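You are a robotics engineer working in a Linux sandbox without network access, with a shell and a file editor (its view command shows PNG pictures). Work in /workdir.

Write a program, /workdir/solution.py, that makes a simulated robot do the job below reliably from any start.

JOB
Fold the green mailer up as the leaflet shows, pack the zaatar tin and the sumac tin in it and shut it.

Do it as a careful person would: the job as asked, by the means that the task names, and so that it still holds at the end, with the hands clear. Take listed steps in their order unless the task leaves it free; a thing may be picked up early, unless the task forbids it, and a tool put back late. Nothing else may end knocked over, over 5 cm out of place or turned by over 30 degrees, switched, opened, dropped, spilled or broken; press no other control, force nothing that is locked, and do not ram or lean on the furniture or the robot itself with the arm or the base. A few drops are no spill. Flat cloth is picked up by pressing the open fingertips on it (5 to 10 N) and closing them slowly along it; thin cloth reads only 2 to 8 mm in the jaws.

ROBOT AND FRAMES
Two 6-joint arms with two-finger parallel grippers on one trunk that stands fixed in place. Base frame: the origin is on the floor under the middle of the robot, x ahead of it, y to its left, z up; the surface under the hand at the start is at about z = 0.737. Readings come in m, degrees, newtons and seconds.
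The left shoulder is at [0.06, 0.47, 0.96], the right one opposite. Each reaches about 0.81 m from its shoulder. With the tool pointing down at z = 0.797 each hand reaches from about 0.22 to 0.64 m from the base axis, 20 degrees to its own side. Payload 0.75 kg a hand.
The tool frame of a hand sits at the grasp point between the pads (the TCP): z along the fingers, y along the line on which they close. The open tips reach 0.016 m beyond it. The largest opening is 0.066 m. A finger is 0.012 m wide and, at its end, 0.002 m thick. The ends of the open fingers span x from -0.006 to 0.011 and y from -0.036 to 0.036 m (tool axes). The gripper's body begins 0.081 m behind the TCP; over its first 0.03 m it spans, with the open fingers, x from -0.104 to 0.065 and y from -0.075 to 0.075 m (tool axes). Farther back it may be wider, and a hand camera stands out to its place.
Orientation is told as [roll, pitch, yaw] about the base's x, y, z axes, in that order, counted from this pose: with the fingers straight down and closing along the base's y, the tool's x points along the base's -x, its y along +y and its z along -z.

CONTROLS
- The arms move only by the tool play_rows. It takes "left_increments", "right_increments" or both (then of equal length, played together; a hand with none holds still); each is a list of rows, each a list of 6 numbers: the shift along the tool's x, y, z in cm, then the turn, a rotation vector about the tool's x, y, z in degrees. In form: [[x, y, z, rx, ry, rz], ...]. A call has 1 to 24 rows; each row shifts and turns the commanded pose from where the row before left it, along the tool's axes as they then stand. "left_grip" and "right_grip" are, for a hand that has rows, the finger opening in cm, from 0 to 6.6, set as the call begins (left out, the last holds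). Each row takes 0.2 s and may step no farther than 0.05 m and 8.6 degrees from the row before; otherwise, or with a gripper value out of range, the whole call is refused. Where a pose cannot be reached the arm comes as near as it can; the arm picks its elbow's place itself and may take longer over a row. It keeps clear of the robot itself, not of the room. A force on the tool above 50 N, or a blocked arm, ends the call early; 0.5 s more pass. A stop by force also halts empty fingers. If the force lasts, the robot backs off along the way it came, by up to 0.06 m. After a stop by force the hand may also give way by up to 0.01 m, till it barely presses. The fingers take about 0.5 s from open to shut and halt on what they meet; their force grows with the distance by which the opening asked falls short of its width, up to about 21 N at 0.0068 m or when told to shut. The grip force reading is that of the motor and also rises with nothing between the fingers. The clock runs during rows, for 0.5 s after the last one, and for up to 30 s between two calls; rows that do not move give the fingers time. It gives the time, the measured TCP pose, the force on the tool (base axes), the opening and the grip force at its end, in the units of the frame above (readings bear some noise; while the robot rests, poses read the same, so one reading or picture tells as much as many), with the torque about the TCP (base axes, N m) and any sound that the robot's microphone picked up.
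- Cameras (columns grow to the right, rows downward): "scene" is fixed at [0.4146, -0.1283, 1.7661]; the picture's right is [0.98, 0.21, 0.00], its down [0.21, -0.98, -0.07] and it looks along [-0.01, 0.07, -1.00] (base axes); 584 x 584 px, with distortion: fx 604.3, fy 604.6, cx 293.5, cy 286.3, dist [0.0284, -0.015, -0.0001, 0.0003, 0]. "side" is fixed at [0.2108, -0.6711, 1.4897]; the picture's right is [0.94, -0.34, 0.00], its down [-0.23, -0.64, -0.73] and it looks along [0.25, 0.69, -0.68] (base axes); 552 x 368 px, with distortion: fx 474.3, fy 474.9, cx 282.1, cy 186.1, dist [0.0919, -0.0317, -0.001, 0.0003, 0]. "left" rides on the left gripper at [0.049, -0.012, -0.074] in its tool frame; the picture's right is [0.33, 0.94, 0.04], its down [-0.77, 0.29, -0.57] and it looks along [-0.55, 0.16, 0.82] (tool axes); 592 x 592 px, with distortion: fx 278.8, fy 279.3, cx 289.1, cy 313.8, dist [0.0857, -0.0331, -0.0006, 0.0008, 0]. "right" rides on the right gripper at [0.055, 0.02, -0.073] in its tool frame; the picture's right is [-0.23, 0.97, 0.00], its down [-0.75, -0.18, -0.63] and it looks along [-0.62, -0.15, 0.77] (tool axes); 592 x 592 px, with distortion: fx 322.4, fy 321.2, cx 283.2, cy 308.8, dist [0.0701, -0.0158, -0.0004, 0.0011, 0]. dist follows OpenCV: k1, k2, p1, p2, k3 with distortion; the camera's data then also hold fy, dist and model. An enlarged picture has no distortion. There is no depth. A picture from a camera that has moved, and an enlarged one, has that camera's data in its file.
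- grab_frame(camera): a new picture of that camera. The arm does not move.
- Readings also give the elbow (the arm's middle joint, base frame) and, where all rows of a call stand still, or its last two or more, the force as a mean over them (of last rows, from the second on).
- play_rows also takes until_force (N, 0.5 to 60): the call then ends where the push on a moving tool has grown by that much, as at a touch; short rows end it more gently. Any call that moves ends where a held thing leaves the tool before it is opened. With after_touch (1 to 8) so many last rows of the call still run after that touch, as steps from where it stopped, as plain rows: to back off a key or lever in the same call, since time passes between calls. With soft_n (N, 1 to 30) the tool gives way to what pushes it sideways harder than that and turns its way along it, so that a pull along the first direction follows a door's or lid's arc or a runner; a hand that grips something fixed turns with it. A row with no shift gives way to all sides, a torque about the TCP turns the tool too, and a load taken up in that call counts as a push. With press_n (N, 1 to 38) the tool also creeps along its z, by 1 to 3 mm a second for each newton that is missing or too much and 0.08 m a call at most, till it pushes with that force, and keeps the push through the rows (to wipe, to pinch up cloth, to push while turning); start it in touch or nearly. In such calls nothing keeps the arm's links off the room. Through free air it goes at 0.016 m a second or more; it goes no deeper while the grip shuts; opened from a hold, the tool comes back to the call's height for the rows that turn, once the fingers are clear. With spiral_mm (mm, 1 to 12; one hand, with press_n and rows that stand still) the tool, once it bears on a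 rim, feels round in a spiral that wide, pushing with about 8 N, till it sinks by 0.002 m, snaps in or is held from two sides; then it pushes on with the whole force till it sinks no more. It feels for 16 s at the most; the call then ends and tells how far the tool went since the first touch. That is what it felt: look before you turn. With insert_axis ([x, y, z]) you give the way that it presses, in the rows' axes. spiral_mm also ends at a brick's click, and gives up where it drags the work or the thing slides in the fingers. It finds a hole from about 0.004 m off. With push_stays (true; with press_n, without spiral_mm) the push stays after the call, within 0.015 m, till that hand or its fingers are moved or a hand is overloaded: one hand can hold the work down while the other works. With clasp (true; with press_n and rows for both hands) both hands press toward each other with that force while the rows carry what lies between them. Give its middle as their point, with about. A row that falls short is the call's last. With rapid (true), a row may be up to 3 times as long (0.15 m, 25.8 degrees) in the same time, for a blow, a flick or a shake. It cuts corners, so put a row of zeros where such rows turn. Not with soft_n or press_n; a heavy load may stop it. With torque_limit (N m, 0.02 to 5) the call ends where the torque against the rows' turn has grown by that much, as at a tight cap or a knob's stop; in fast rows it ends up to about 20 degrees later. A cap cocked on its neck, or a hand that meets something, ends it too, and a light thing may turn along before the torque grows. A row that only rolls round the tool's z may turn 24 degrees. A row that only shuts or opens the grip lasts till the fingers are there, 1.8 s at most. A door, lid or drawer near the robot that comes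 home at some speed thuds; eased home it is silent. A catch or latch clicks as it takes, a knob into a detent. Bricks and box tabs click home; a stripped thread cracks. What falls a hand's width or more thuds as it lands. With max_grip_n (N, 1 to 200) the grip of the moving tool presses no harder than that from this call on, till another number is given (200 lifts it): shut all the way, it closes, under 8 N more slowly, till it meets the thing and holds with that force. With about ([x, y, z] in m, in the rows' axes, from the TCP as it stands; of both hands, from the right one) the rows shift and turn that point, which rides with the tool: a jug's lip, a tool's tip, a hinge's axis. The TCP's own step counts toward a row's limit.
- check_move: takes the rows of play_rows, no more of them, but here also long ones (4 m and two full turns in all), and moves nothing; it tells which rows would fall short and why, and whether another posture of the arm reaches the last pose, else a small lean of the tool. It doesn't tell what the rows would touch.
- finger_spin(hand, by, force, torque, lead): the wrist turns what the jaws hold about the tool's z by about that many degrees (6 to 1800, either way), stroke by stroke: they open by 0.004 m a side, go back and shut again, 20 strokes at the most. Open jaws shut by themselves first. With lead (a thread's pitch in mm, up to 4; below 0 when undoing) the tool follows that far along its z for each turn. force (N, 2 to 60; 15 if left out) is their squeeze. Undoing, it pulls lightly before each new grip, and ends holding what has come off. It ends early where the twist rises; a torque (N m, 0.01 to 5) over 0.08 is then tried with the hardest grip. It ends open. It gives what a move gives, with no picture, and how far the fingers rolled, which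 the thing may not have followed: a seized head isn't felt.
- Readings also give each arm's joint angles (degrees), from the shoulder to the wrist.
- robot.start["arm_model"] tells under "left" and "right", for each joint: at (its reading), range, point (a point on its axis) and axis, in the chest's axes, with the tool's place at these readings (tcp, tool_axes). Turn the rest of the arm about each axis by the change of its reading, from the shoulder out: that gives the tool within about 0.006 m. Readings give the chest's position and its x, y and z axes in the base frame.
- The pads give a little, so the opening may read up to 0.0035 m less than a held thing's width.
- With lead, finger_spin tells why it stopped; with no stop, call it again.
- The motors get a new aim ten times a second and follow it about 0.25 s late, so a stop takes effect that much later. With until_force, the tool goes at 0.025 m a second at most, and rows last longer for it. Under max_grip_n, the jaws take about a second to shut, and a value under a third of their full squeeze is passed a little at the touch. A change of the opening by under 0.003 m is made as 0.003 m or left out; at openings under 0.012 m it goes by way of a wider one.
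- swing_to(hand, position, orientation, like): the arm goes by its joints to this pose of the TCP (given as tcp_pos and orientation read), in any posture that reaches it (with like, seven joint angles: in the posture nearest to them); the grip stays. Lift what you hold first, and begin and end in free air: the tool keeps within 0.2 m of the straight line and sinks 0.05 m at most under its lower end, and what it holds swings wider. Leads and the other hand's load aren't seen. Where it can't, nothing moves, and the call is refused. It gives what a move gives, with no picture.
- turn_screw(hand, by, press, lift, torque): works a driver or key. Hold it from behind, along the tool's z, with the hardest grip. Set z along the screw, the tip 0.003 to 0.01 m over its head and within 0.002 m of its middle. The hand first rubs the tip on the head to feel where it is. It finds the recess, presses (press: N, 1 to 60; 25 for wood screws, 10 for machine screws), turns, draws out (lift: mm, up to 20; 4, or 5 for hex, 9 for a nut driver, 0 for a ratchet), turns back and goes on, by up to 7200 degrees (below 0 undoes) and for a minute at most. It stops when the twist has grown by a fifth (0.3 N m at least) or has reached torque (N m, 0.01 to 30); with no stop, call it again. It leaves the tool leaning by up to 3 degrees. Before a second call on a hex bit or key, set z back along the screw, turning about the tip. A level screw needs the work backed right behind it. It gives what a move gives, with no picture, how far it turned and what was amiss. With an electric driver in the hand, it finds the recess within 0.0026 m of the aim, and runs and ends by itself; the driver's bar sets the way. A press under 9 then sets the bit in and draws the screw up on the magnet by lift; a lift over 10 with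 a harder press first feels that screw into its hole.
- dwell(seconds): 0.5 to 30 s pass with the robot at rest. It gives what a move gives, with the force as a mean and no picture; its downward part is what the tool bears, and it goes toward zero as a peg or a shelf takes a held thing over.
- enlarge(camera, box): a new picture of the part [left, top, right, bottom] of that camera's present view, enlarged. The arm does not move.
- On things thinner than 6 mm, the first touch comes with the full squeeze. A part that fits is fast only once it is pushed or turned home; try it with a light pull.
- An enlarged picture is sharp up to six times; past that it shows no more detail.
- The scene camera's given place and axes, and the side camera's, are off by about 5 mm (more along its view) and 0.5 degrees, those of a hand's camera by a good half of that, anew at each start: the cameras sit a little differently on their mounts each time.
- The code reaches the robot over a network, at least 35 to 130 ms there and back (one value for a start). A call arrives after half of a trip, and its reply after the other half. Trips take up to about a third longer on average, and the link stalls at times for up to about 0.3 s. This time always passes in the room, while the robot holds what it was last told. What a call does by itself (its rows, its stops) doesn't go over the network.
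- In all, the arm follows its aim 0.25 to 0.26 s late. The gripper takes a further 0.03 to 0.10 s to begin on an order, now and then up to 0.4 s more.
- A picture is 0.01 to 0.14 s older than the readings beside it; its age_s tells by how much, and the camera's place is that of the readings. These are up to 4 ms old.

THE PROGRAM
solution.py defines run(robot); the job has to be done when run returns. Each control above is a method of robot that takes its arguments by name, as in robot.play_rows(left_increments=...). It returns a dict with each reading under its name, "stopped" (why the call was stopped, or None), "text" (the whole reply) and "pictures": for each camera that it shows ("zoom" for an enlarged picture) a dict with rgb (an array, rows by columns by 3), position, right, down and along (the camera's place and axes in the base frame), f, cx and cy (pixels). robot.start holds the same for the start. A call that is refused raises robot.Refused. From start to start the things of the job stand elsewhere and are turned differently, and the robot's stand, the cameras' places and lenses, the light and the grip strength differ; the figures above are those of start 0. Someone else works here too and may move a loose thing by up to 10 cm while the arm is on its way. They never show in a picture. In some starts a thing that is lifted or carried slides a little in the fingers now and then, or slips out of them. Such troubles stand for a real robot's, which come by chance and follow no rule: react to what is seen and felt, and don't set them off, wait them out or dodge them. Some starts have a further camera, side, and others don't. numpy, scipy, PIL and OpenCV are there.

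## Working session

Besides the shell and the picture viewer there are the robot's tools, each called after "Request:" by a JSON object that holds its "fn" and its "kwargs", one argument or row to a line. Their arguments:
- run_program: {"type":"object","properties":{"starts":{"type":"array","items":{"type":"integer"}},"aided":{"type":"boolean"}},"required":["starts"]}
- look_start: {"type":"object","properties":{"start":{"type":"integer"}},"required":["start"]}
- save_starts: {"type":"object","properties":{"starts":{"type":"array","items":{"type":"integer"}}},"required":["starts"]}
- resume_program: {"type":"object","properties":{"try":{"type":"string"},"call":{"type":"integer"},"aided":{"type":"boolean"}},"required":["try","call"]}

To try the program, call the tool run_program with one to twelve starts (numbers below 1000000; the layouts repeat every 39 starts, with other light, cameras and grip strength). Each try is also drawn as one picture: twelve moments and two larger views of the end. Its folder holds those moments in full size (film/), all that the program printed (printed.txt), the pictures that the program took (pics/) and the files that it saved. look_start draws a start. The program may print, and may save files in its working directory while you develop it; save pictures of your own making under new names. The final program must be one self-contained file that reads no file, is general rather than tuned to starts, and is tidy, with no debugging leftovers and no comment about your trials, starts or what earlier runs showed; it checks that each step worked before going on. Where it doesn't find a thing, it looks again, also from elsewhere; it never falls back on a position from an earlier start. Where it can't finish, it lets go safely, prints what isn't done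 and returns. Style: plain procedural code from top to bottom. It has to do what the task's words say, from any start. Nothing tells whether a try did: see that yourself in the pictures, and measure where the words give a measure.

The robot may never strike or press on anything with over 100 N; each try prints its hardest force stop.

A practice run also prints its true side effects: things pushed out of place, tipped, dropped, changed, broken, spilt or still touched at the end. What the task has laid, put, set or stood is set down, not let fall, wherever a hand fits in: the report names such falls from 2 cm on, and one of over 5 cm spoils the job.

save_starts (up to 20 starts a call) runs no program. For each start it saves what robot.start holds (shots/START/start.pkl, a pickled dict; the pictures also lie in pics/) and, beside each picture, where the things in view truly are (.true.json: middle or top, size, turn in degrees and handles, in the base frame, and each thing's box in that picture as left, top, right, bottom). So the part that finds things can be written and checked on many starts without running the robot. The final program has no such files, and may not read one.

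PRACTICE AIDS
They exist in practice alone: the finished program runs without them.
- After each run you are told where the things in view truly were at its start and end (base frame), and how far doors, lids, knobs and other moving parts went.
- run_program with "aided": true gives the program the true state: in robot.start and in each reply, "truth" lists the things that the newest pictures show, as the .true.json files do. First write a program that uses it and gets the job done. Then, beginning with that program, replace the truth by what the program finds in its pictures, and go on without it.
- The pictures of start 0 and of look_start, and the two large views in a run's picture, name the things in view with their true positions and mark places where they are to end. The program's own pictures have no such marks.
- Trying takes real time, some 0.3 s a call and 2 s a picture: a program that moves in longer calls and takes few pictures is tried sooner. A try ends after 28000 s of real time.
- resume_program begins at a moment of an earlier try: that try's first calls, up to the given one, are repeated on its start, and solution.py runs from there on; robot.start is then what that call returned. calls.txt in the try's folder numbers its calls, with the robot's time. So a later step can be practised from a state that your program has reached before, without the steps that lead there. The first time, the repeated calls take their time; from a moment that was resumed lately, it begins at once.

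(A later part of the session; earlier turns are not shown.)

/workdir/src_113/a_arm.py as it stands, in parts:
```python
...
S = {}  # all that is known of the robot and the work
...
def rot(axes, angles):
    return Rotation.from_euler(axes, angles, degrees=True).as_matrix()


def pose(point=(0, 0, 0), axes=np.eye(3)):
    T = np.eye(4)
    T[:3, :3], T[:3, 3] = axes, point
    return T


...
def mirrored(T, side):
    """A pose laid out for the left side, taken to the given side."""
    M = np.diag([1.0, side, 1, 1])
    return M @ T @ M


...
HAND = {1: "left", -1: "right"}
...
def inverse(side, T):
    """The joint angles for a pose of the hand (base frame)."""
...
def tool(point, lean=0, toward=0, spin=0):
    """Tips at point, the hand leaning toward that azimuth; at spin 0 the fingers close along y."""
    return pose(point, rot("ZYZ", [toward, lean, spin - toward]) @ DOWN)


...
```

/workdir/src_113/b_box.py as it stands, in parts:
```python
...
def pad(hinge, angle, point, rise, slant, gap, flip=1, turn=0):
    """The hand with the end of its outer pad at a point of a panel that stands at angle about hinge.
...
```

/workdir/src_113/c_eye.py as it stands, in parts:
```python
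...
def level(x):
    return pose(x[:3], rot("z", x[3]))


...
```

```bash
cd /workdir && cat src/a_arm.py
```

```text
"""Folds the green mailer, packs the two tins in it and shuts it.

Lengths are in mm, angles in degrees, forces in N. A hand is named by its side: +1 left, -1 right.
A hand's pose has the tool's axes and lies between the fingertips. Poses of the work are given in
the mailer's frame: origin in the middle of its bottom, x toward the lid, y to the left, z up.
"""
import re
from contextlib import suppress
from itertools import product

import cv2
import numpy as np
from scipy.ndimage import map_coordinates
from scipy.optimize import least_squares
from scipy.spatial.transform import Rotation

S = {}  # all that is known of the robot and the work


class Failed(Exception):
    """A step could not be done."""


def check(holds, trouble):
    if not holds:
        raise Failed(trouble)


# ---------------------------------------------------------------- geometry

def cos(angle):
    return np.cos(np.radians(angle))


def sin(angle):
    return np.sin(np.radians(angle))


def rot(axes, angles):
    return Rotation.from_euler(axes, angles, degrees=True).as_matrix()


def pose(point=(0, 0, 0), axes=np.eye(3)):
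    T = np.eye(4)
    T[:3, :3], T[:3, 3] = axes, point
    return T


def twist(x):
    """The pose made of a shift x[:3] and a rotation vector x[3:]."""
    return pose(x[:3], Rotation.from_rotvec(x[3:6], degrees=True).as_matrix())


def difference(A, B):
    """The twist that leads from A to B, in the axes of A."""
    D = np.linalg.inv(A) @ B
    return np.r_[D[:3, 3], Rotation.from_matrix(D[:3, :3]).as_rotvec(degrees=True)]


def apply(T, points):
    return np.asarray(points) @ T[:3, :3].T + T[:3, 3]


def shifted(T, x=0, y=0, z=0):
    return pose((x, y, z)) @ T


def back_off(T, distance):
    return T @ pose((0, 0, -distance))


def mirrored(T, side):
    """A pose laid out for the left side, taken to the given side."""
    M = np.diag([1.0, side, 1, 1])
    return M @ T @ M


def azimuth(vector):
    return np.degrees(np.arctan2(vector[1], vector[0]))


def heading(T):
    return azimuth(T[:, 0])


# ---------------------------------------------------------------- the arms

HAND = {1: "left", -1: "right"}
DOWN = np.diag([-1.0, 1, -1])
TIP = pose((2.5, 0, 16))
UPPER_ARM, FOREARM, WRIST = np.array([59.55, 0, 300]), 300, 199.7
JOINT_LOW = np.array([-174, -103, 27, -174, 8, -174])
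JOINT_HIGH = np.array([174, 69.5, 177, 174, 125, 174])
STIFFNESS = np.array([1.5, 5.9, 5.5, 0.3, 1.7, 0.25])  # N m per degree
HULL = [(x, y * g, z) for x, y, z in ((-35, 75, -86), (30, 75, -86), (66, 32, -76), (-107, 25, -100)) for g in HAND]
FRICTION = np.array([0.14, 0.18, 0.42, 0.1, 0.2, 0.11])  # degrees by which a joint trails


def shoulder(side):
    return np.array([60.0, 470 * side, 960])


def forward(side, q):
    """The hand's pose (base frame) at the joint angles q."""
    waist = rot("z", q[0])
    forearm = waist @ rot("y", q[1] + q[2] - 90)
    R = forearm @ rot("XYX", q[3:]) @ rot("y", 90)
    elbow = shoulder(side) + waist @ rot("y", q[1]) @ UPPER_ARM
    return pose(elbow + forearm[:, 0] * FOREARM + R[:, 2] * WRIST, R) @ TIP


def inverse(side, T):
    """The joint angles for a pose of the hand (base frame)."""
    w = apply(T @ np.linalg.inv(TIP), (0, 0, -WRIST)) - shoulder(side)
    out, far, upper = np.hypot(w[0], w[1]), np.linalg.norm(w), np.linalg.norm(UPPER_ARM)
    rise = np.arctan2(w[2], out) + np.arccos(np.clip((upper**2 + far**2 - FOREARM**2) / (2 * upper * far), -1, 1))
    waist = np.degrees(np.arctan2(w[1], w[0]))
    lift = 90 - np.degrees(rise + np.arctan2(UPPER_ARM[0], UPPER_ARM[2]))
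    dip = np.degrees(np.arctan2(upper * np.sin(rise) - w[2], out - upper * np.cos(rise)))
    wrist = Rotation.from_matrix(rot("ZY", [waist, dip]).T @ T[:3, :3] @ rot("y", -90))
    return np.r_[waist, lift, dip + 90 - lift, wrist.as_euler("XYX", degrees=True)]


def body_room(side, T):
    """How far the gripper's body keeps off the trunk, both in fact and as the robot reads it."""
    read = forward(side, inverse(side, T) - S["offsets"][side])
    return (np.r_[apply(T, HULL), apply(read, HULL)][:, ::2] - (188, 852)).max(1).min()


def in_reach(side, T):
    q = inverse(side, T)
    return abs(forward(side, q) - T).max() < 0.1 and min(*(q - JOINT_LOW), *(JOINT_HIGH - q), body_room(side, T)) > 0


def reachable(side, T):
    """The pose itself (base frame), or else the least leaning of it that the arm reaches."""
    def leaning(x):
        return T @ twist(np.r_[0, 0, 0, x])

    def excess(x):
        q = inverse(side, leaning(x))
        stretch = np.linalg.norm(apply(leaning(x) @ np.linalg.inv(TIP), (0, 0, -WRIST)) - shoulder(side)) - 598
        limits = np.r_[q - JOINT_HIGH, JOINT_LOW - q, stretch, -body_room(side, leaning(x))]
        return np.r_[x / 30, np.maximum(limits + 0.5, 0)]

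    x = np.zeros(3) if in_reach(side, T) else least_squares(excess, np.zeros(3), diff_step=1e-3).x
    if np.linalg.norm(x) > 25 or not in_reach(side, leaning(x)):
        raise Failed(f"the {HAND[side]} arm does not reach")
    return leaning(x)


def between(side, A, B, part):
    """A pose on the straight way from A to B (base frame), on which the wrist never winds past its ends."""
    q = (1 - part) * inverse(side, A) + part * inverse(side, B)
    return pose((1 - part) * A[:3, 3] + part * B[:3, 3], forward(side, q)[:3, :3])


def lead(side, q, moving, force):
    """By how much the soft joints must be led to stand at q and push with that force at the tips."""
    waist = rot("z", q[0])
    forearm = waist @ rot("YX", [q[1] + q[2] - 90, q[3]])
    along = (forearm @ rot("y", q[4]))[:, 0]
    elbow = shoulder(side) + waist @ rot("y", q[1]) @ UPPER_ARM
    wrist = elbow + forearm[:, 0] * FOREARM
    axes = np.array([waist[:, 2], waist[:, 1], waist[:, 1], forearm[:, 0], forearm[:, 1], along])
    pivots = np.array([shoulder(side), shoulder(side), elbow, wrist, wrist, wrist])

    def torques(point, push):
        return (np.cross(point - pivots, push) * axes).sum(1) / 1000

    weight = (torques(0.3 * shoulder(side) + 0.7 * elbow, (0, 0, 7.85)) * [0, 1, 0, 0, 0, 0]
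              + torques((elbow + wrist) / 2, (0, 0, 7.35)) + torques(wrist + along * 100, (0, 0, 7.35)))
    sag = weight * [0, 0.15, 0.25, 0, 0, 0] + [0, 0, 0, 0, 0.2, 0]
    drag = moving * (FRICTION + abs(weight) * [0, 0.085, 0, 0, 0, 0])
    return sag + drag + torques(forward(side, q)[:3, 3], force) / STIFFNESS


def read_pose(side):
    reply, name = S["reply"], HAND[side]
    return pose(np.array(reply[name + "_tcp_pos"]) * 1000, rot("xyz", reply[name + "_orientation"]) @ DOWN) @ TIP


def joints(side):
    """The true joint angles: the readings with their calibrated offsets."""
    return inverse(side, read_pose(side)) + S["offsets"][side]


def here(side):
    """Where the hand is, in the mailer's frame."""
    return np.linalg.inv(S["box"]) @ forward(side, joints(side))


def aimed(side):
    """Where the hand was last sent, in the mailer's frame."""
    return np.linalg.inv(S["box"]) @ S["aim"][side]


def opening(side):
    return S["reply"][HAND[side] + "_grip_width"] * 1000


def pin(side):
    """Makes an arm's command known by swinging it there. It is not known well at the start or after a stop."""
    if side in S["adrift"]:
        tcp, name = S["command"][side] @ np.linalg.inv(TIP), HAND[side]
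        angles = Rotation.from_matrix(tcp[:3, :3] @ DOWN).as_euler("xyz", degrees=True)
        with suppress(S["robot"].Refused):
            S["reply"] = S["robot"].swing_to(hand=name, position=(tcp[:3, 3] / 1000).tolist(), orientation=angles.tolist(),
                                             like=S["reply"][name + "_joint angles"])
            S["adrift"].remove(side)


def guess_commands():
    """The robot holds its arms where they have come to stand."""
    for side in HAND:
        q = inverse(side, read_pose(side))
        S["command"][side] = forward(side, q + 0.75 * lead(side, q, 0, (0, 0, 0)))
    S["adrift"] = set(HAND)


def play(commands, grip):
    """Sends lists of commanded poses (base frame) as rows, after checking that none falls short."""
    while any(commands.values()):
        rows = {}
        for side, poses in commands.items():
            chain = np.array([S["command"][side]] + poses[:24]) @ np.linalg.inv(TIP)
            rows[HAND[side] + "_increments"] = [(difference(A, B) * [0.1, 0.1, 0.1, 1, 1, 1]).tolist()
                                                for A, B in zip(chain, chain[1:])]
        verdict = S["robot"].check_move(**rows)["text"]
        if "short" in verdict:
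            raise Failed(verdict)
        grips = {HAND[side] + "_grip": float(width) / 10 for side, width in grip.items()}
        S["reply"] = S["robot"].play_rows(**rows, **grips)
        S["clicks"] += str(S["reply"].get("heard")).count("click")
        stopped = "a hand has fallen short" if "out of reach" in S["reply"]["text"] else S["reply"]["stopped"]
        if not stopped:
            S["command"].update({side: poses[:24][-1] for side, poses in commands.items()})
            commands = {side: poses[24:] for side, poses in commands.items()}
            continue
        standing = dict(S["command"])
        guess_commands()
        show('STOP', HAND)  # DEV
        if "left the tool" not in stopped:
            for side in HAND:
                S["aim"][side], S["force"][side] = forward(side, joints(side)), np.zeros(3)
            raise Failed(stopped)
        # Card that springs away from between the fingers also ends a call: take it up where it ended.
        done = int(re.search(r"\d+", stopped).group()) - 1
        count = max(map(len, commands.values()))
        commands = {side: commands.get(side, [standing[side]] * count)[done:] for side in HAND}


def move(paths, step=25, grip=None, force=None, rest=1):
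    """Moves the hands through poses {side: pose or list}, at most step mm a row.

    force {side: vector or list} is what the tips are to push with at those poses.
    """
    paths = {side: [reachable(side, S["box"] @ T) for T in np.reshape(path, (-1, 4, 4))] for side, path in paths.items()}
    count = max(map(len, paths.values()))
    pushes = {side: np.broadcast_to((force or {}).get(side, 0.0), (count, 3)) @ S["box"][:3, :3].T for side in paths}
    before = {side: joints(side) for side in paths}
    commands = {side: [] for side in paths}
    aim, push = dict(S["aim"]), dict(S["force"])
    for i in range(count):
        ways = {side: difference(aim[side], paths[side][i]) for side in paths}
        rows = max(max(np.linalg.norm(way[:3]) / step, np.linalg.norm(way[3:]) / min(6, step),
                       np.linalg.norm(pushes[side][i] - push[side]) / 8) for side, way in ways.items())
        rows = max(1, int(np.ceil(rows)))
        for side in paths:
            for part in np.arange(1, rows + 1) / rows:
                q = inverse(side, reachable(side, between(side, aim[side], paths[side][i], part)))
                change, before[side] = q - before[side], q
                S["moving"][side] = np.where(abs(change) > 0.03, np.sign(change), S["moving"][side])
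                ahead = lead(side, q, S["moving"][side], push[side] + (pushes[side][i] - push[side]) * part)
                commands[side].append(forward(side, q + ahead - S["offsets"][side]))
            aim[side], push[side] = paths[side][i], pushes[side][i]
    chain = {side: [S["command"][side]] for side in paths}
    for targets in zip(*commands.values()):
        ways = [difference(chain[side][-1], T) for side, T in zip(paths, targets)]
        rows = 1 + int(max(max(np.linalg.norm(way[:3]) / 48, np.linalg.norm(way[3:]) / 8.4) for way in ways))
        for side, way in zip(paths, ways):
            chain[side] += [chain[side][-1] @ twist(way * (j + 1) / rows) for j in range(rows)]
    play({side: poses[1:] + poses[-1:] * rest for side, poses in chain.items()}, grip or {})
    S["aim"], S["force"] = aim, push


def tool(point, lean=0, toward=0, spin=0):
    """Tips at point, the hand leaning toward that azimuth; at spin 0 the fingers close along y."""
    return pose(point, rot("ZYZ", [toward, lean, spin - toward]) @ DOWN)


def touch_down(poses, newtons):
    """Sets the fingertips {side: pose} down on what lies there. Gives the poses in which they bear.

    The joints give by up to a millimetre for each newton, so the push also finds a surface that lies lower.
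    """
    move(poses, force={side: (0, 0, newtons / 2) for side in poses}, rest=0)
    move({side: [T] * 5 for side, T in poses.items()},
         force={side: [(0, 0, z * newtons) for z in (0.2, -0.1, -0.4, -0.7, -1)] for side in poses})
    for _ in range(5):
        found = {side: pose(here(side)[:3, 3], T[:3, :3]) for side, T in poses.items()}
        move(found, force={side: (0, 0, -newtons) for side in poses}, rest=0)
        if max((found[side] - here(side))[2, 3] for side in poses) < 1.2:
            break
        log('sinks', [(found[side] - here(side))[2, 3].round(1) for side in poses])  # DEV
    return found


def begin(robot):
    S.update(robot=robot, reply=robot.start, box=pose(), table=742, model=card_model())
    S.update(angles={}, locked=[], tins={}, packed={}, clicks=0)
    for key in ("offsets", "mount", "moving"):
        S[key] = {side: np.zeros(6) for side in HAND}
    S["force"] = {side: np.zeros(3) for side in HAND}
    S["aim"], S["command"] = {side: read_pose(side) for side in HAND}, {}
    guess_commands()


def slide(paths, newtons):
    """Draws what lies under the pressing fingertips along these paths, and makes up for what it trails."""
    force = {}
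    for side, path in paths.items():
        way = (path[-1] - path[0])[:3, 3]
        # An arm that stretches digs in if it meets more friction than it is led for, one that pulls if it meets less.
        stretches = way @ (path[0][:3, 3] - apply(np.linalg.inv(S["box"]), shoulder(side))) > 0
        force[side] = ((0.6 if stretches else 0.3) * way / (np.linalg.norm(way) + 2) - (0, 0, 1)) * newtons

    def on_surface(side, T):
        return shifted(T, z=(here(side) - T)[2, 3])

    for poses in zip(*paths.values()):
        move({side: on_surface(side, T) for side, T in zip(paths, poses)}, 10, force=force, rest=0)
        for side in paths:  # a hand that begins to dig in is eased
            force[side][2] += np.clip(0.4 * (S["reply"][HAND[side] + "_wrist_force"][2] - newtons - 8), 0, 6)
    if len(paths) == 1:
        move({side: on_surface(side, shifted(path[-1], *(path[-1] - here(side))[:2, 3]))}, 5, force=force)


def lift_off(sides, height):
    """Takes the push away, then lifts the hands."""
    move({side: [here(side), shifted(here(side), z=8), shifted(aimed(side), z=height)] for side in sides}, rest=0)


def work(side, path, step=25, grip=None, force=(0, 0, 0), rest=1):
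    """Moves one hand through poses laid out for the left side. A hand that holds the work down leans against its push."""
    paths, forces = {side: mirrored(np.reshape(path, (-1, 4, 4)), side)}, {side: np.array(force) * (1, side, 1)}
    holds = S["force"][-side] @ S["aim"][-side][:3, 2] > 16
    if holds and (forces[side][..., :2].any() or S["force"][-side][:2].any()):
        paths[-side] = [aimed(-side)] * len(paths[side])
        forces[-side] = forces[side] * (-0.6, -0.6, 0) + S["force"][-side] * (0, 0, 1)
    move(paths, step, None if grip is None else {side: grip}, forces, rest)


def hold_down(side, T, newtons=25, grip=40, height=70):
    """One hand comes down on the card at a pose laid out for the left side and stays pressing."""
    work(side, [shifted(T, z=height), shifted(T, z=15)], 35, grip, rest=0)
    touch_down({side: mirrored(T, side)}, newtons)
```

```bash
cd /workdir && cat src/g_main.py; ls runs/113_start228/pics | tail -50 | tr '\n' ' '; ls runs/113_start228/film
```

```text
# ---------------------------------------------------------------- the job, step by step

def lift_panel(side, name, rest, push, *how):
    """Prises a panel up, harder each time, till its edge stays off the table; rest holds the angles to be expected then."""
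    for more in (0, 0.5, 1.5, 0.5, 2.5):
        if slope(side, name) < 0.55 * rest[name]:
            prise_up(side, name, push + more, *how)
            look(side, rest)
    check(slope(side, name) >= 0.55 * rest[name], "the card does not come off the table")


def slide_blank(x, tolerance):
    """Brings the blank that far ahead; far to the right it is turned a little, which suits the right wrist."""
    goal = level((x, *S["box"][1:3, 3], -2 - S["box"][1, 3] / 17))
    for _ in range(3):
        if not close_to(goal, tolerance, 5):
            drag_blank(goal)
            look(1), look(-1)
    check(close_to(goal, tolerance, 5), "the blank does not slide to its place")


def lift_back_wall():
    slide_blank(305, 20)
    hold_down(1, tool((-30, 65, 4), 28, 90, -90), 30)
    look(-1)
    lift_panel(-1, "back", {"back": 8.5}, 6, 2, (158, 98), {"back": 44}, 22, 30, 1, 22, (80, 90))
    work(-1, push_over(-1, "back", (158, 98), 22, 40, 1, 10, (75, 92), 88, 13, 2), 20)
    look(-1, {"back": 36})
    check(slope(-1, "back") > 25, "the back wall fell back")
    lift_off([1], 110)


def crease_back_wall():
    slide_blank(394, 12)
    hold_down(1, tool((-5, 180, 4), 28, 90, -90), 30, 60)
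    work(-1, push_over(-1, "back", (158, 98), 25, 40, 1, 10, (80, 92), 142 + min(S["angles"]["lid"], 12), 20, 2), 20)
    check(look(-1, {"back": 68})["back"] > 55, "the back wall fell back")
    lift_off([1], 110)


def raise_front_wall():
    """Ends with the right hand holding the wall upright."""
    if S["angles"]["front"] > 36:
        return hold_front(-1)
    ear, over = ("front ear", 1), tool((-30, 150, 120), 27, 90, 90)
    work(1, over, 40)
    hold_down(1, tool((-9, 35, 4), 27, 90, 90), 32, 44)
    if look(-1)["front"] < 13:
        lift_panel(-1, ear, {ear: 20}, 6, 2, (55, 21), {ear: 45}, 0, 50, 1, 0, (84, 102))
        lift_by_ear(-1, 8, 1)
        check(look(-1, {"front": 21, ear: 32})["front"] >= 13, "the front wall fell back")
    push_over(-1, "front", (55, -47), -16, 44, 1, 0, (82, 90), 86, 12, 5)
    upright = pinching("front", 90, (25, -52), -20, 1, {})
    pinch(-1, upright)
    work(-1, upright, force=(0, 0, -20))
    S["angles"]["front"] = 90
    lift_off([1], 110)
    work(1, over, 40)


def keep_front(side):
    """Sees to it that this hand holds the front wall, and has the other one look."""
    if opening(side) >= 7:
        hold_front(side, 25 + 5 * bool(S["locked"]))
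    look(-side)


def fold_ears(side):
    if S["angles"]["back"] < 57 and S["angles"]["back ear", side] < 24:
        keep_front(1)
        work(-1, push_over(-1, "back", (158, 98), 25, 40, 1, 10, (80, 92), 96, 20, 1), 20)
        check(look(-1, {"back": 65})["back"] > 45, "the back wall fell back")
    keep_front(-side)
    for wall, goal, rest, posture in (("back", 75, 35, (46, 108, -85)), ("back", 172, 88, (26, 150, -152)),
                                      ("front", 168, 90, (21, 90, -160))):
        ear = (wall + " ear", 1)
        for _ in range(2):
            if as_left(side)[ear] < rest - 11:
                sweep_ear(side, wall, goal, posture)
                look(side, {ear: rest, "back": S["angles"]["back"]})
        check(as_left(side)[ear] >= rest - 15, f"the {wall} ear does not stay folded")


def lift_side_wall(side):
    outer, top, inner = SIDE_WALL
    keep_front(-side)
    if as_left(side)[outer] < 30:
        lift_panel(side, inner, {top: 4, inner: 17}, 8, 3, (53.1, 16), {top: 24, inner: 34}, 0, 60, -1, 0, (84, 96))
        raise_side(side)
        check(look(side, {outer: 46, top: 7, inner: 36}, VIEWS[::-1])[outer] >= 30, "the side wall fell back")


def lock_side_wall(side):
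    outer, top, inner = SIDE_WALL
    if S["locked"]:
        keep_front(-side)
    else:
        hold_front(side, 33, 12)
        look(-side)
        hold_ears(-side)
        let_go(side)
        angles = look(side, {"front": 90, "back": 87})
        check(angles["front"] > 68 and angles["back"] > 74, "the walls are not held upright")
    if as_left(side)[top] < 30:
        iron_top(side)
        look(side, {outer: 50, top: 46, inner: 45}, VIEWS[::-1])
    elif not S["locked"]:
        draw_upright(-side)
    S["clicks"] = 0
    together = roll_in(side)
    rest = (90, 90, 90) if S["clicks"] else (50, 46, 64)
    check(look(side, dict(zip(SIDE_WALL, rest)), VIEWS[::-1])[outer] > 76 and together, "the tabs did not catch")
    S["locked"] += as_left(side, dict.fromkeys(WALLS))
    S["angles"].update(dict.fromkeys(S["locked"], 90))
    if opening(-side) >= 7:
        lift_off([-side], 100)
        look(-side, {("front ear", 1): 90, ("back ear", 1): 87})


def centre_box():
    keep_front(-1)
    carry(-1, level((375, 0, S["box"][2, 3], 0)))
    let_go(-1)
    look(-1)
    park(-1)


def keep_centred():
    """Brings back a box that has strayed, as long as its lid is open."""
    if S["angles"]["lid"] < 30 and not close_to(level((375, 0, 0, 0)), 50, 14):
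        centre_box()


def pack(name):
    keep_centred()
    look(1)
    if not in_mailer(find_tin(name)):
        pack_tin(name)
    look(1)
    check(in_mailer(S["tins"][name]), f"the {name} tin stands beside the mailer")
    S["packed"][name] = apply(np.linalg.inv(S["box"]), S["tins"][name])


def fold_lid():
    keep_centred()
    look(-1)
    lid = look(1)["lid"]
    if lid < 30:
        fold_wings()
    else:
        work(1, [shifted(on_lid(lid), 20, 80, 60), shifted(on_lid(lid), 10, 0, 30)], 35, 0, rest=0)
        work(1, [on_lid(lid), on_lid(52)], 8, force=(0, 0, -2))
    angles = look(-1, {"lid": 52, ("wing", 1): 88, ("wing", -1): 88}, LID_VIEWS)
    check(min(angles["wing", side] for side in HAND) > 45, "a wing has stayed outside")
    if angles["tuck"] < 28:
        bend_tuck()
    press_lid()
    for side in (-1, 1):
        angles = look(side, {"lid": 54, "tuck": 50}, LID_VIEWS)
    check(angles["lid"] > 36 and angles["tuck"] > 28, "the lid does not stay half shut")


def close_lid():
    if S["angles"]["lid"] <= 36:
        fold_lid()
    if S["angles"]["lid"] > 65 and S["angles"]["tuck"] < 70:
        raise_lid()
        look(1, {"lid": 54}, LID_VIEWS)
    if S["angles"]["lid"] <= 80:
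        shut_lid()
    flaps = ("tuck", ("wing", 1), ("wing", -1))
    angles = look(1, dict.fromkeys(("lid", *flaps), 89), LID_VIEWS)
    check(angles["lid"] > 80 and min(map(angles.get, flaps)) > 50, "the lid sprang open")
    S["locked"] = list(PANELS)


def push_box_aside():
    """The open left fingers push the shut mailer to the right till the board's place is free."""
    goal = right_edge(board_home()) - 135
    if S["box"][1, 3] > goal + 15:
        path = [tool((0, y, 24), 26, 90, 90) for y in np.linspace(120, 101 + goal - S["box"][1, 3], 6)]
        park(-1)
        work(1, [shifted(path[0], y=10, z=100), shifted(path[0], z=20)], 35, 66, rest=0)
        work(1, path, 8)
        work(1, [shifted(path[-1], y=15), shifted(path[-1], y=50, z=100)], 20, rest=0)
        S["box"] = S["box"] @ pose((0, goal - S["box"][1, 3], 0))
    park(1)
    look(-1)
    check(S["box"][1, 3] < goal + 30, "the mailer does not slide aside")
    park(-1)


def put_board_back():
    S.update(box=pose(), angles={}, tins={})
    gone = (board_home() - S["board"])[:3, 3]
    for slides in range(6):
        ends = apply(S["board"], [(-30, 0, 0), (30, 0, 0)])
        find_board([ends + gone * part for part in np.linspace(0, 1, 2 + int(np.linalg.norm(gone) / 40))])
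        way = (board_home() - S["board"])[:3, 3] * (1, 1, 0)
        turn = (heading(board_home()) - heading(S["board"]) + 90) % 180 - 90
        log('home',way,round(turn))  # DEV
        if np.linalg.norm(way) < 25:
            if abs(turn) < 22:
                return park(1)
            gone = drag_board(np.array([0, 100, 0]))  # it can be steered only over some way
        elif slides % 2 or abs(turn) > 15 or abs((azimuth(way) - heading(S["board"]) + 45) % 90 - 45) < 18:
            gone = push_board(way, turn)
        else:
            gone = drag_board(way)
    raise Failed("the board does not slide back")


def withdraw():
    """Both hands let go and rise clear of the work."""
    for side in sorted(HAND, key=lambda side: -S["force"][side][2]):
        start = here(side)
        if (S["box"] @ start)[2, 3] < S["table"] + 146 or opening(side) < 60:
            move({side: start}, grip={side: min(66, opening(side) + 12)}, rest=2)
            move({side: [shifted(back_off(start, 25), z=12), shifted(back_off(start, 45), y=20 * side, z=80)]}, 12, rest=0)


def attempt(step, *arguments):
    """Does a step. Where it fails, the hands let go and look again, and it is begun anew."""
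    for again in (True, True, False):
        try:
            return step(*arguments)
        except Failed as trouble:
            failed(step, trouble)  # DEV
            if not again:
                raise
            print(f"Beginning the step anew: {trouble}.")
        withdraw()
        if S["angles"]:
            names, views = (LID, LID_VIEWS) if step in (fold_lid, close_lid) else (WALLS, VIEWS[::-1])
            for side in HAND:
                locked = as_left(side, dict.fromkeys(S["locked"]))
                look(side, {name: as_left(side)[name] for name in names if name not in locked}, views)


STEPS = [("making room for the blank", make_room),
         ("truing the arms", calibrate),
         ("lifting the back wall", lift_back_wall),
         ("creasing the back wall", crease_back_wall),
         ("raising the front wall", raise_front_wall),
         ("folding the left ears", fold_ears, 1),
         ("folding the right ears", fold_ears, -1),
         ("raising the right side wall", lift_side_wall, -1),
         ("locking the right side wall", lock_side_wall, -1),
         ("raising the left side wall", lift_side_wall, 1),
         ("locking the left side wall", lock_side_wall, 1),
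         ("bringing the box to the middle", centre_box),
         ("packing the zaatar tin", pack, "zaatar"),
         ("packing the sumac tin", pack, "sumac"),
         ("folding the wings and the tuck flap", fold_lid),
         ("shutting the lid", close_lid),
         ("pushing the mailer off the board's place", push_box_aside),
         ("putting the board back", put_board_back)]


def run(robot):
    begin(robot)
    for done, (_, step, *arguments) in enumerate(STEPS):
        if not stage(robot, done): continue  # DEV
        try:
            attempt(step, *arguments)
        except (Failed, robot.Refused) as trouble:
            print(f"Stopped: {trouble}. Not done:", ", ".join(title for title, *_ in STEPS[done:][:2]))  # DEV [:2]
            try:
                withdraw()
            except (Failed, robot.Refused):
                print("The hands could not be taken clear.")
            return


570_right.json 570_right.png 573_right.json 573_right.png 583_right.json 583_right.png 592_right.json 592_right.png 602_right.json 602_right.png 605_right.json 605_right.png 631_right.json 631_right.png 647_right.json 647_right.png 650_right.json 650_right.png 672_left.json 672_left.png 691_right.json 691_right.png 711_right.json 711_right.png 714_right.json 714_right.png 735_left.json 735_left.png 738_left.json 738_left.png 744_right.json 744_right.png 747_right.json 747_right.png 761_left.json 761_left.png 780_right.json 780_right.png 803_left.json 803_left.png 806_left.json 806_left.png 813_right.json 813_right.png 816_right.json 816_right.png 829_left.json 829_left.png 851_right.json 851_right.png 00_0s.png
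01_29s.png
02_62s.png
03_103s.png
04_139s.png
05_212s.png
06_295s.png
07_433s.png
08_510s.png
09_634s.png
10_742s.png
11_900s.png
```

```bash
cd /workdir && cat tmp/dryall.py; cat b.sh final.sh; python tmp/dryall.py -35 -80 -110 -130 2>&1 | tail -60
```

```text
import sys,warnings;warnings.simplefilter('ignore')
for f in 'a_arm b_box c_eye d_job e_fold f_shut g_main'.split(): exec(open(f'src/{f}.py').read())
import inspect
np.set_printoptions(suppress=True,precision=0,linewidth=200)
def show(*a,**k): pass
zshow=log=show
def check(*a): pass
here=aimed;S['force']={g:np.zeros(3) for g in HAND};S['adrift']=set();S['offsets']={g:np.zeros(6) for g in HAND};S['reply']={n+'_wrist_force':[0,0,12] for n in HAND.values()}
def opening(g): return max(S['gaps'][g],3)
def move(paths,step=25,grip=None,force=None,rest=1,**o):
    S['gaps'].update(grip or {})
    fr=[f.function for f in inspect.stack(0)[1:] if f.function not in('work','<module>','go','pinch','follow','touch_down','lift_off','twist_through','slide')]
    for g,p in paths.items():
        for T in S['box']@np.reshape(p,(-1,4,4)):
            try: R=reachable(g,T);l=np.linalg.norm(difference(T,R)[3:])
            except Failed: l=99
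            S['Q'].setdefault((fr[-1],fr[0],'.LR'[g]),[]).append(np.r_[inverse(g,T),l,body_room(g,T) if 'body_room' in globals() else 99]);S['aim'][g]=T
def touch_down(poses,n): move(poses);return poses
def look(side,expected=None,views=VIEWS[:1]):
    S['angles'].update(as_left(side,expected or {}))
    for v in views: work(side,v,grip=66)
    return as_left(side)
def find_tin(n): return S['tins'][n]
def hand_picture(g): pass
def ring_middle(p,n): return n
def board_home(): return level((380,-19,750,74))
def go(y,x=305):
    S['board size']=np.array([216,108]);S['clicks']=0
    S.update(box=level((x,y,743,0)),table=742,angles=dict.fromkeys(list(PANELS)[1:],0),locked=[],packed={},aim={},gaps={1:66,-1:66},Q={},tins=dict(zaatar=np.array([330,300,780.]),sumac=np.array([420,300,780.])))
    for g in HAND: S['aim'][g]=mirrored(tool((330,380,960),0,0,-30),g)
    for _,f,*a in STEPS[2:17]: f(*a)
    for k,Q in S['Q'].items():
        Q=np.array(Q);w=[]
        if abs(Q[:,5]).max()>160: w.append(('q6',(Q[:,5]%360).min().round(),(Q[:,5]%360).max().round()))
        if abs(Q[:,3]).max()>120: w.append(('q4',Q[:,3].min().round(),Q[:,3].max().round()))
        if Q[:,6].max()>0.5: w.append(('lean',Q[:,6].max().round(),Q[Q[:,6].argmax(),:6].round().tolist()))
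        if Q[:,7].min()<20: w.append(('body',Q[:,7].min().round()))
        if w: print(y,*k,str(w).replace('np.float64',''))
for y in map(int,sys.argv[1:]): go(y)
cat src/a_arm.py src/b_box.py src/c_eye.py src/d_job.py src/e_fold.py src/f_shut.py src/g_main.py src/dev.py > solution.py; echo "OPT.update($1)" >> solution.py; [ -n "$2" ] && cat $2 >> solution.py; python -m py_compile solution.py
cat src/[a-g]_*.py | sed -e 's/STEPS\[done:\]\[:2\]))  # DEV \[:2\]/STEPS[done:]))/' | grep -v '# DEV' > solution.py
python -m py_compile solution.py; wc solution.py; awk 'length>130' solution.py | wc -l
-35 lift_back_wall hold_down L [('body', (12.0))]
-35 lift_back_wall lift_back_wall L [('body', (12.0))]
-35 crease_back_wall push_over R [('lean', (1.0), [26.0, 59.0, 24.0, 26.0, 89.0, -51.0])]
-35 fold_ears sweep_ear L [('body', (18.0))]
-35 fold_lid bend_tuck R [('q4', (123.0), (141.0))]
-35 push_box_aside push_box_aside L [('lean', (11.0), [-60.0, 79.0, 11.0, -14.0, 68.0, -147.0])]
-80 lift_back_wall hold_down L [('body', (12.0))]
-80 lift_back_wall lift_back_wall L [('body', (12.0))]
-80 fold_ears sweep_ear L [('body', (12.0))]
-80 fold_ears sweep_ear R [('q6', (191.0), (267.0))]
-80 lift_side_wall prise_up R [('q6', (198.0), (220.0))]
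-80 lift_side_wall bear R [('q6', (200.0), (200.0))]
-80 lock_side_wall roll_in R [('q6', (180.0), (252.0)), ('lean', (1.0), [34.0, 18.0, 124.0, 37.0, 19.0, -180.0])]
-80 fold_lid bend_tuck R [('q4', (123.0), (141.0))]
-80 push_box_aside push_box_aside L [('lean', (11.0), [-60.0, 79.0, 11.0, -14.0, 68.0, -147.0])]
-110 lift_back_wall hold_down L [('body', (12.0))]
-110 lift_back_wall lift_back_wall L [('body', (12.0))]
-110 fold_ears sweep_ear L [('body', (11.0))]
-110 fold_ears sweep_ear R [('q6', (184.0), (255.0)), ('lean', (1.0), [23.0, 20.0, 127.0, 40.0, 32.0, -176.0])]
-110 lift_side_wall prise_up R [('q6', (192.0), (215.0))]
-110 lift_side_wall bear R [('q6', (193.0), (193.0))]
-110 lock_side_wall hold_ears L [('q4', (-121.0), (-112.0))]
-110 lock_side_wall roll_in R [('q6', (169.0), (249.0)), ('lean', (2.0), [25.0, 5.0, 125.0, 28.0, 33.0, -178.0])]
-110 lock_side_wall lock_side_wall L [('q4', (-121.0), (-107.0))]
-110 lock_side_wall iron_top L [('q4', (-123.0), (-111.0))]
-110 fold_lid bend_tuck R [('q4', (123.0), (141.0))]
-110 push_box_aside push_box_aside L [('lean', (11.0), [-60.0, 79.0, 11.0, -14.0, 68.0, -147.0])]
-130 lift_back_wall press_and_slide L [('body', (16.0))]
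-130 lift_back_wall hold_down L [('lean', (1.0), [-66.0, 43.0, 86.0, -20.0, 26.0, 35.0]), ('body', (-0.0))]
-130 lift_back_wall lift_back_wall L [('lean', (1.0), [-66.0, 44.0, 86.0, -20.0, 26.0, 35.0]), ('body', (-0.0))]
-130 crease_back_wall press_and_slide L [('body', (16.0))]
-130 fold_ears sweep_ear L [('body', (11.0))]
-130 fold_ears sweep_ear R [('q6', (180.0), (245.0)), ('lean', (2.0), [19.0, 20.0, 128.0, 40.0, 33.0, -180.0])]
-130 lift_side_wall prise_up R [('q6', (187.0), (211.0))]
-130 lift_side_wall bear R [('q6', (188.0), (188.0))]
-130 lock_side_wall hold_ears L [('q4', (-123.0), (-115.0))]
-130 lock_side_wall roll_in R [('q6', (162.0), (246.0)), ('lean', (1.0), [21.0, 4.0, 125.0, 30.0, 35.0, 175.0])]
-130 lock_side_wall lock_side_wall L [('q4', (-123.0), (-107.0))]
-130 lock_side_wall iron_top L [('q4', (-125.0), (-115.0))]
-130 fold_lid bend_tuck R [('q4', (123.0), (141.0))]
-130 push_box_aside push_box_aside L [('lean', (11.0), [-60.0, 79.0, 11.0, -14.0, 68.0, -147.0])]
```

```bash
cd /workdir && cat src/d_job.py
```

```text
# ---------------------------------------------------------------- getting ready

def park(*sides):
    move({side: np.linalg.inv(S["box"]) @ mirrored(tool((330, 380, 960), 0, 0, -30), side) for side in sides}, 45)
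    for side in sides:
        pin(side)


def from_shoulder(side, point, least=8, spin=None, height=110):
    """A pose with the tips at point (mailer's frame) that leans no more than it must to be reached from that height."""
    for toward in azimuth(apply(np.linalg.inv(S["box"]), shoulder(side)) - point) + side * np.arange(0, 81, 20):
        for lean in sorted(range(-28, 45, 4), key=lambda lean: abs(lean - least)):
            T = tool(point, lean, toward, toward + 180 if spin is None else spin)
            if all(in_reach(side, S["box"] @ shifted(near, out * cos(toward), out * sin(toward), z))
                   for near, z in ((T, -25), (T, 100), (back_off(T, height), 0)) for out in (-15, 15)):
                return T
    raise Failed(f"the {HAND[side]} arm does not reach")


def look_down(point, height, spin=None):
    """A picture of the left hand's camera with the tips that high over a point (base frame)."""
    point = apply(np.linalg.inv(S["box"]), point)
    move({1: back_off(from_shoulder(1, point + (0, 0, 30), 0, spin, height - 30), height - 30)}, 45, {1: 66}, rest=2)
    return hand_picture(1)


def in_mailer(point):
    return bool(S["locked"]) and (abs(apply(np.linalg.inv(S["box"]), point)[:2]) < (59, 90)).all()


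def tin_top(x, y):
    """The top of a tin that stands at this place: on the board, in the mailer or on the table."""
    point = np.array([x, y, S["table"] + TIN])
    if "board" not in S or (abs(apply(np.linalg.inv(S["board"]), point)[:2]) < S["board size"] / 2).all():
        return point + (0, 0, BOARD)
    return point + (0, 0, CARD * in_mailer(point))


def find_tin(name):
    """Looks for a tin where it was last seen, then in the whole room, then from other places; ends close over it."""
    for place in (S["tins"].get(name), "scene", (380, 170), (330, 320), (500, 250), (280, 60)):
        if isinstance(place, str):
            park(1)
            found = seek_tin(room_picture(place), name, tin_top(380, 150), 300)
        elif place is not None:
            found = seek_tin(look_down(tin_top(*place[:2]), 160), name, tin_top(*place[:2]), 180)
        if place is not None and found is not None:
            if not in_mailer(found):
                found = seek_tin(look_down(found, 70), name, tin_top(*found[:2]), 130)
            if found is not None:
                S["tins"][name] = found
                return found
    raise Failed(f"the {name} tin is not to be seen")


def board_pictures(places):
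    """Pictures of these places, one after the other: from the room, then from the left hand."""
    park(1)
    yield room_picture()
    for (height, turn), ends in product(((180, 0), (210, 30), (210, -30)), places):
        spin = (azimuth(ends[1] - ends[0]) + 50) % 180 - 140 + turn
        yield look_down(np.mean(ends, 0) - rot("z", spin)[:, 0] * 20, height, spin)


def find_board(places):
    """Notes the board's pose and size. Each of the places where it may lie is a pair of points along it."""
    for picture in board_pictures(places):
        tins = [seek_tin(picture, name, top, 40) for name, top in S["tins"].items()]
        if any(top is None for top in tins):
            continue
        picture["smooth"][hands_mask(picture, tins) > 0] = np.nan
        found = [seek_board(picture, [(*end[:2], S["table"] + BOARD) for end in tins or ends]) for ends in places]
        board, size, score = max(found, key=lambda fit: fit[2])
        log('board',picture.get('side',0),board[:2,3],round(heading(board)),size,round(score,2))  # DEV
        if score > (0.45 if tins and "side" in picture else 0.6):
            S.setdefault("first sight", (picture.get("stance"), picture["pose"], board))
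            # The close looks at the tins tell better where things lie for the arm than a look from this high.
            error = np.mean(tins, 0) - np.mean(places[0], 0) if tins else np.zeros(3)
            S["board"], S["board size"] = pose(-error) @ board, size
            return
    raise Failed("the board is not to be seen")


def board_home():
    """Where the board lay at first, by what has since been learnt of the camera that saw it."""
    stance, camera, board = S["first sight"]
    return (camera_pose(stance) @ np.linalg.inv(camera) if stance else S["mount"].get("scene", pose())) @ board


def right_edge(board):
    return board[1, 3] - abs(board[1, :2]) @ S["board size"] / 2


def press_and_slide(paths, newtons, gap=0):
    """The fingertips come down at the beginning of these paths and draw along what lies there."""
    move({side: shifted(path[0], z=110) for side, path in paths.items()}, 45, dict.fromkeys(paths, gap), rest=0)
    move({side: shifted(path[0], z=25) for side, path in paths.items()}, rest=0)
    found = touch_down({side: shifted(path[0], z=4) for side, path in paths.items()}, min(22, 2 * newtons + 4))
    slide({side: [pose((found[side] - path[0])[:3, 3]) @ T for T in path] for side, path in paths.items()}, newtons)
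    show('slid', paths)  # DEV
    lift_off(paths, 110)


def feel_table(x, y):
    """Feels for the table at this place and notes its height. Tells whether it is there."""
    T = from_shoulder(1, np.array([x, y, S["table"]]))
    move({1: [shifted(T, z=110), shifted(T, z=28)]}, 35, {1: 0})
    heights = []
    for z in range(24, -28, -2):
        move({1: shifted(T, z=z)}, rest=0)
        heights.append(here(1)[2, 3])
        there = len(heights) > 2 and heights[-3] - heights[-1] < 1.3
        if there:
            S["table"] = heights[-1]
            break
    log('table',np.round(heights[-4:],1),there)  # DEV
    lift_off([1], 110)
    return there


def board_weight():
    """The middle of the weight of the board and the tins on it."""
    return np.mean([S["board"][:3, 3]] * 2 + list(S["tins"].values()), 0)


def drag_board(way):
    """Slides the board by a free spot near its middle, but off its left end, which may jut over the table's edge."""
    spots = np.mgrid[-120:121:3, -60:61:3, :1].reshape(3, -1).T
    margin, spots = (S["board size"] / 2 - abs(spots[:, :2])).min(1), apply(S["board"], spots)
    room = np.min([margin] + [np.linalg.norm((spots - top)[:, :2], axis=1) - 36 for top in S["tins"].values()], 0)
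    x, y = (spots - board_weight()).T[:2]
    near_trunk = np.maximum(280 - spots[:, 0] - min(way[0], 0), 0)
    spot = spots[np.argmax(np.minimum(room, 16) - np.hypot(x, y / 2) / 8 - np.maximum(y, 0) / 3 - near_trunk / 5)]
    spin = azimuth(spot + way / 2 - shoulder(1))
    path = [from_shoulder(1, spot + way * part, 8, spin) for part in np.linspace(0, 1, 6)]
    press_and_slide({1: path}, 20 if S["tins"] else 13)
    return way


def push_board(way, turn=0):
    """Pushes the board with two fingers against the edge that suits this way, or drags it where they can't get there.

    Gives the way that it has gone.
    """
    quarters = round((azimuth(way) - heading(S["board"])) / 90)
    frame = S["board"] @ level((0, 0, -BOARD, 90 * quarters))
    far = np.linalg.norm(way) if S["tins"] else way @ frame[:3, 0]
    turn = np.clip(turn, -far / 8, far / 8)
    behind = -S["board size"][quarters % 2] / 2 - 8, apply(np.linalg.inv(frame), board_weight())[1], 0
    frames = [frame @ pose((-18, 0, 0))]
    frames += [frame @ level((*rot("z", turn * part / 2)[:, 0] * far * part, turn * part)) for part in np.linspace(0, 1, 6)]
    for lean, spin in product(sorted(range(-22, 23, 4), key=lambda lean: abs(lean - (15 if S["tins"] else -7))), (0, 180)):
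        path = [T @ tool(behind, lean, 180, spin) for T in frames]
        reached = all(in_reach(1, shifted(T, z=z)) for T in path for z in (-15, 110))
        if reached and path[0][0, 3] < FAR - 70 and np.ptp([inverse(1, T)[5] for T in path]) < 180:
            break
    else:
        return drag_board(way)
    log('push',way,quarters,lean,spin)  # DEV
    if S["tins"]:  # the arm is not trued yet and feels its way along the table
        press_and_slide({1: path}, 7, 56)
    else:  # the tips begin high, as they may have to pass the table's rim
        work(1, [shifted(path[0], z=110), shifted(path[0], z=25)], 40, 66, rest=0)
        work(1, [shifted(T, z=z) for T, z in zip(path, (6, 6, 5, 4, 3, 3, 3))], 10, force=frame[:3, 0])
        lift_off([1], 110)
    return (frames[-1] - frame)[:3, 3]


def clear_board(limit):
    """Slides the board, with the tins on it, to the left till it lies beyond y = limit or as far as the table goes.

    Gives the y up to which the table is then free.
    """
    S["box"] = pose()
    for slides in range(5):
        tins = np.array([find_tin(name) for name in TINS])
        find_board([tins])
        middle = board_weight()
        way = np.array([np.clip(middle[0], 330, 430) - middle[0], limit + 10 - right_edge(S["board"]), 0])
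        while not slides and way[1] > 100 and not feel_table(*(middle + way + (0, 50, 0))[:2]):
            limit, way[1] = limit - 25, way[1] - 25
        if way[1] < 12 and way[0] < 40:
            return limit
        gone = push_board(way * (0, 1, 0)) if slides and way[1] >= 12 else drag_board(np.maximum(way, (-np.inf, 0, 0)))
        S["tins"] = {name: top + gone for name, top in S["tins"].items()}
    raise Failed("the board does not slide aside")


def find_blank():
    park(*HAND)
    for name in ("scene", "side", "scene"):
        if name in S["robot"].start["pictures"]:
            box, score = seek_blank(room_picture(name), S["table"] + CARD / 2)
            log('blank',box[:2,3],round(heading(box)),round(score,2))  # DEV
            if score > 0.5:
                return box
    raise Failed("the mailer is not to be seen")


def drag_blank(goal):
    """The hands press on flat parts of the blank and slide it to goal (base frame), or one of them toward it."""
    way = difference(S["box"], goal)

    def path(side, spots, way):
        for x, y in spots:
            points = [apply(twist(way * part), (x, y * side, CARD / 2)) for part in np.linspace(0, 1, 6)]
            placed = apply(S["box"], points)
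            if placed[:, 0].min() > 285 and np.linalg.norm((placed - shoulder(side))[:, :2], axis=1).max() < 660:
                return [from_shoulder(side, point) for point in points]
        return None

    paths = {side: path(side, ((0, 150), (30, 180), (85, 110), (175, 80)), way) for side in HAND}
    if not all(paths.values()):
        side, way = (1 if S["box"][1, 3] > 0 else -1), way * (0.7, 0.7, 0, 0, 0, 0)
        paths = {side: path(side, ((85, 0), (170, 0)), way)}
    if not all(paths.values()):
        raise Failed("the blank is out of reach")
    press_and_slide(paths, 12)
    S["box"] = S["box"] @ twist(way)


def close_to(goal, shift, turn):
    way = difference(S["box"], goal)
    return np.linalg.norm(way[:2]) < shift and abs(way[5]) < turn


def make_room():
    """Brings the blank to where both hands reach all of it."""
    free = clear_board(min(-35, find_blank()[1, 3] + 245) + 238)
    goal = level((308, free - 238, S["table"] + CARD / 2, 0))
    for _ in range(5):
        S["box"] = find_blank()
        if close_to(goal, 14, 6):
            return
        drag_blank(goal)
    raise Failed("the blank does not slide to its place")


def calibrate():
    """Each hand looks at the flat blank in many postures; from that the arms and cameras are trued."""
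    views = []
    for side in HAND:
        for lean, toward, spin in ((15, 120, -58), (35, 90, -100), (25, 90, -155), (5, 120, -188), (20, 180, -130),
                                   (20, -90, -90), (20, -90, 0), (5, 120, 72), (35, 90, 90), (40, 90, 0)):
            T = tool((35, 115 if toward < 0 else 50, 0), lean, toward, spin) @ pose((20, 0, -170))
            move({side: mirrored(T, side)}, 45, grip={side: 66}, rest=2)
            picture = hand_picture(side)
            camera, information, count = fit_camera(picture, S["box"], (45, 30, 20, 12, 6, 3, 3))
            S.setdefault('dbg',[]).append((picture,S['moving'][side].copy(),count,side,camera))  # DEV
            if count > 50:
                seen = np.linalg.inv(S["box"]) @ camera
                views.append(dict(side=side, stance=picture["stance"], seen=seen, information=information))
                views[-1]['moving']=S['moving'][side].copy()  # DEV
        park(side)
    check(all(sum(view["side"] == side for view in views) > 6 for side in HAND), "the blank is not seen well")
    misfit = solve_calibration(views)
    log('cal',round(misfit,2),len(views),min(d[2] for d in S['dbg']),S['offsets'],S['mount']);S['views']=views;S.pop('dbg')  # DEV
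    check(misfit < 2, "the views of the blank do not agree")
    S["table"] = S["box"][2, 3] - CARD / 2
    seen, score = seek_blank(room_picture(), S["box"][2, 3])
    if score > 0.5:
        S["mount"]["scene"] = S["box"] @ np.linalg.inv(seen)
```

```bash
cd /workdir && sed -e "s/if abs(Q\[:,5\]).max()>160:/if k[2]=='R' and ((Q[:,5]>60)\&(Q[:,5]<200)).any():/" -e "/'q4'/d" -e "/'body'/d" tmp/dryall.py > tmp/dry2.py && python tmp/dry2.py 0 -35 -135 2>&1 | tail -30
cat > tmp/q.py <<'E'
import sys,warnings;warnings.simplefilter('ignore')
for f in 'a_arm b_box c_eye d_job e_fold f_shut g_main'.split(): exec(open(f'src/{f}.py').read())
np.set_printoptions(suppress=True,precision=0,linewidth=200)
S['offsets']={g:np.zeros(6) for g in HAND}
for y in (-35,-135):
  box=level((308,y,743,0))
  print([round(inverse(-1,box@mirrored(tool((35, 115 if toward < 0 else 50, 0), lean, toward, spin) @ pose((20, 0, -170)),-1))[5]) for lean, toward, spin in ((15, 120, -58), (35, 90, -100), (25, 90, -155), (5, 120, -188), (20, 180, -130),(20, -90, -90), (20, -90, 0), (5, 120, 72), (35, 90, 90), (40, 90, 0))])
def over(y, z, rise=68,sl=13): return pad(pose((-14, y, z), rot("z", 90)), 0, (0, 0, 0), rise, sl, -48, -1)
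def astride(gap, height): return pad(pose((-14, 96.5, height), rot("z", 90)), 0, (0, 0, 0), 90, 13, gap, -1)
for y in (-35,-60,-85,-110,-135):
  for dx,dh in ((0,0),(-12,-5)):
    box=level((394+dx,y,743,-2-y/17+dh))
    print(y,dx,dh,[round(inverse(-1,box@mirrored(T,-1))[5]%360) for T in (over(120,135),over(110,100),over(106,74),over(98,61),over(78,58),over(54,53,78),astride(40,42),astride(13,10))])
E
python tmp/q.py
```

```text
0 lift_side_wall hold_front R [('q6', (125.0), (129.0))]
0 centre_box carry R [('q6', (123.0), (125.0))]
0 centre_box let_go R [('q6', (123.0), (127.0))]
0 fold_lid fold_wings R [('q6', (3.0), (358.0))]
0 push_box_aside push_box_aside L [('lean', (11.0), [-60.0, 79.0, 11.0, -14.0, 68.0, -147.0])]
-35 crease_back_wall push_over R [('lean', (1.0), [26.0, 59.0, 24.0, 26.0, 89.0, -51.0])]
-35 raise_front_wall push_over R [('q6', (6.0), (352.0))]
-35 raise_front_wall raise_front_wall R [('q6', (117.0), (117.0))]
-35 fold_ears let_go R [('q6', (117.0), (121.0))]
-35 lock_side_wall hold_front R [('q6', (132.0), (134.0))]
-35 lock_side_wall let_go R [('q6', (131.0), (134.0))]
-35 lift_side_wall hold_front R [('q6', (115.0), (121.0))]
-35 centre_box carry R [('q6', (115.0), (123.0))]
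-35 centre_box let_go R [('q6', (123.0), (127.0))]
-35 fold_lid fold_wings R [('q6', (3.0), (358.0))]
-35 push_box_aside push_box_aside L [('lean', (11.0), [-60.0, 79.0, 11.0, -14.0, 68.0, -147.0])]
-135 lift_back_wall hold_down L [('lean', (1.0), [-66.0, 43.0, 84.0, -19.0, 27.0, 33.0])]
-135 lift_back_wall lift_back_wall L [('lean', (1.0), [-66.0, 44.0, 84.0, -19.0, 26.0, 34.0])]
-135 raise_front_wall push_over R [('q6', (99.0), (336.0))]
-135 raise_front_wall raise_front_wall R [('q6', (89.0), (89.0))]
-135 fold_ears let_go R [('q6', (89.0), (96.0))]
-135 fold_ears sweep_ear R [('q6', (179.0), (242.0)), ('lean', (2.0), [19.0, 20.0, 128.0, 39.0, 33.0, 179.0])]
-135 lock_side_wall hold_front R [('q6', (109.0), (112.0))]
-135 lock_side_wall let_go R [('q6', (109.0), (112.0))]
-135 lock_side_wall roll_in R [('q6', (160.0), (245.0))]
-135 lift_side_wall hold_front R [('q6', (88.0), (97.0))]
-135 centre_box carry R [('q6', (88.0), (123.0))]
-135 centre_box let_go R [('q6', (123.0), (127.0))]
-135 fold_lid fold_wings R [('q6', (3.0), (358.0))]
-135 push_box_aside push_box_aside L [('lean', (11.0), [-60.0, 79.0, 11.0, -14.0, 68.0, -147.0])]
[-8, -109, -136, -137, -53, -33, 60, 127, 90, -19]
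[-23, -123, -152, -146, -58, -37, 56, 118, 75, -31]
-35 0 0 [208, 205, 202, 201, 207, 234, 243, 244]
-35 -12 -5 [222, 221, 219, 219, 225, 246, 251, 253]
-60 0 0 [199, 195, 190, 189, 195, 228, 240, 241]
-60 -12 -5 [212, 209, 205, 204, 211, 240, 248, 250]
-85 0 0 [190, 186, 180, 178, 184, 221, 236, 237]
-85 -12 -5 [202, 197, 191, 189, 196, 234, 245, 247]
-110 0 0 [182, 177, 171, 169, 173, 213, 232, 233]
-110 -12 -5 [192, 186, 179, 175, 182, 226, 241, 243]
-135 0 0 [174, 169, 163, 160, 164, 204, 227, 229]
-135 -12 -5 [182, 176, 168, 164, 170, 217, 237, 239]
```

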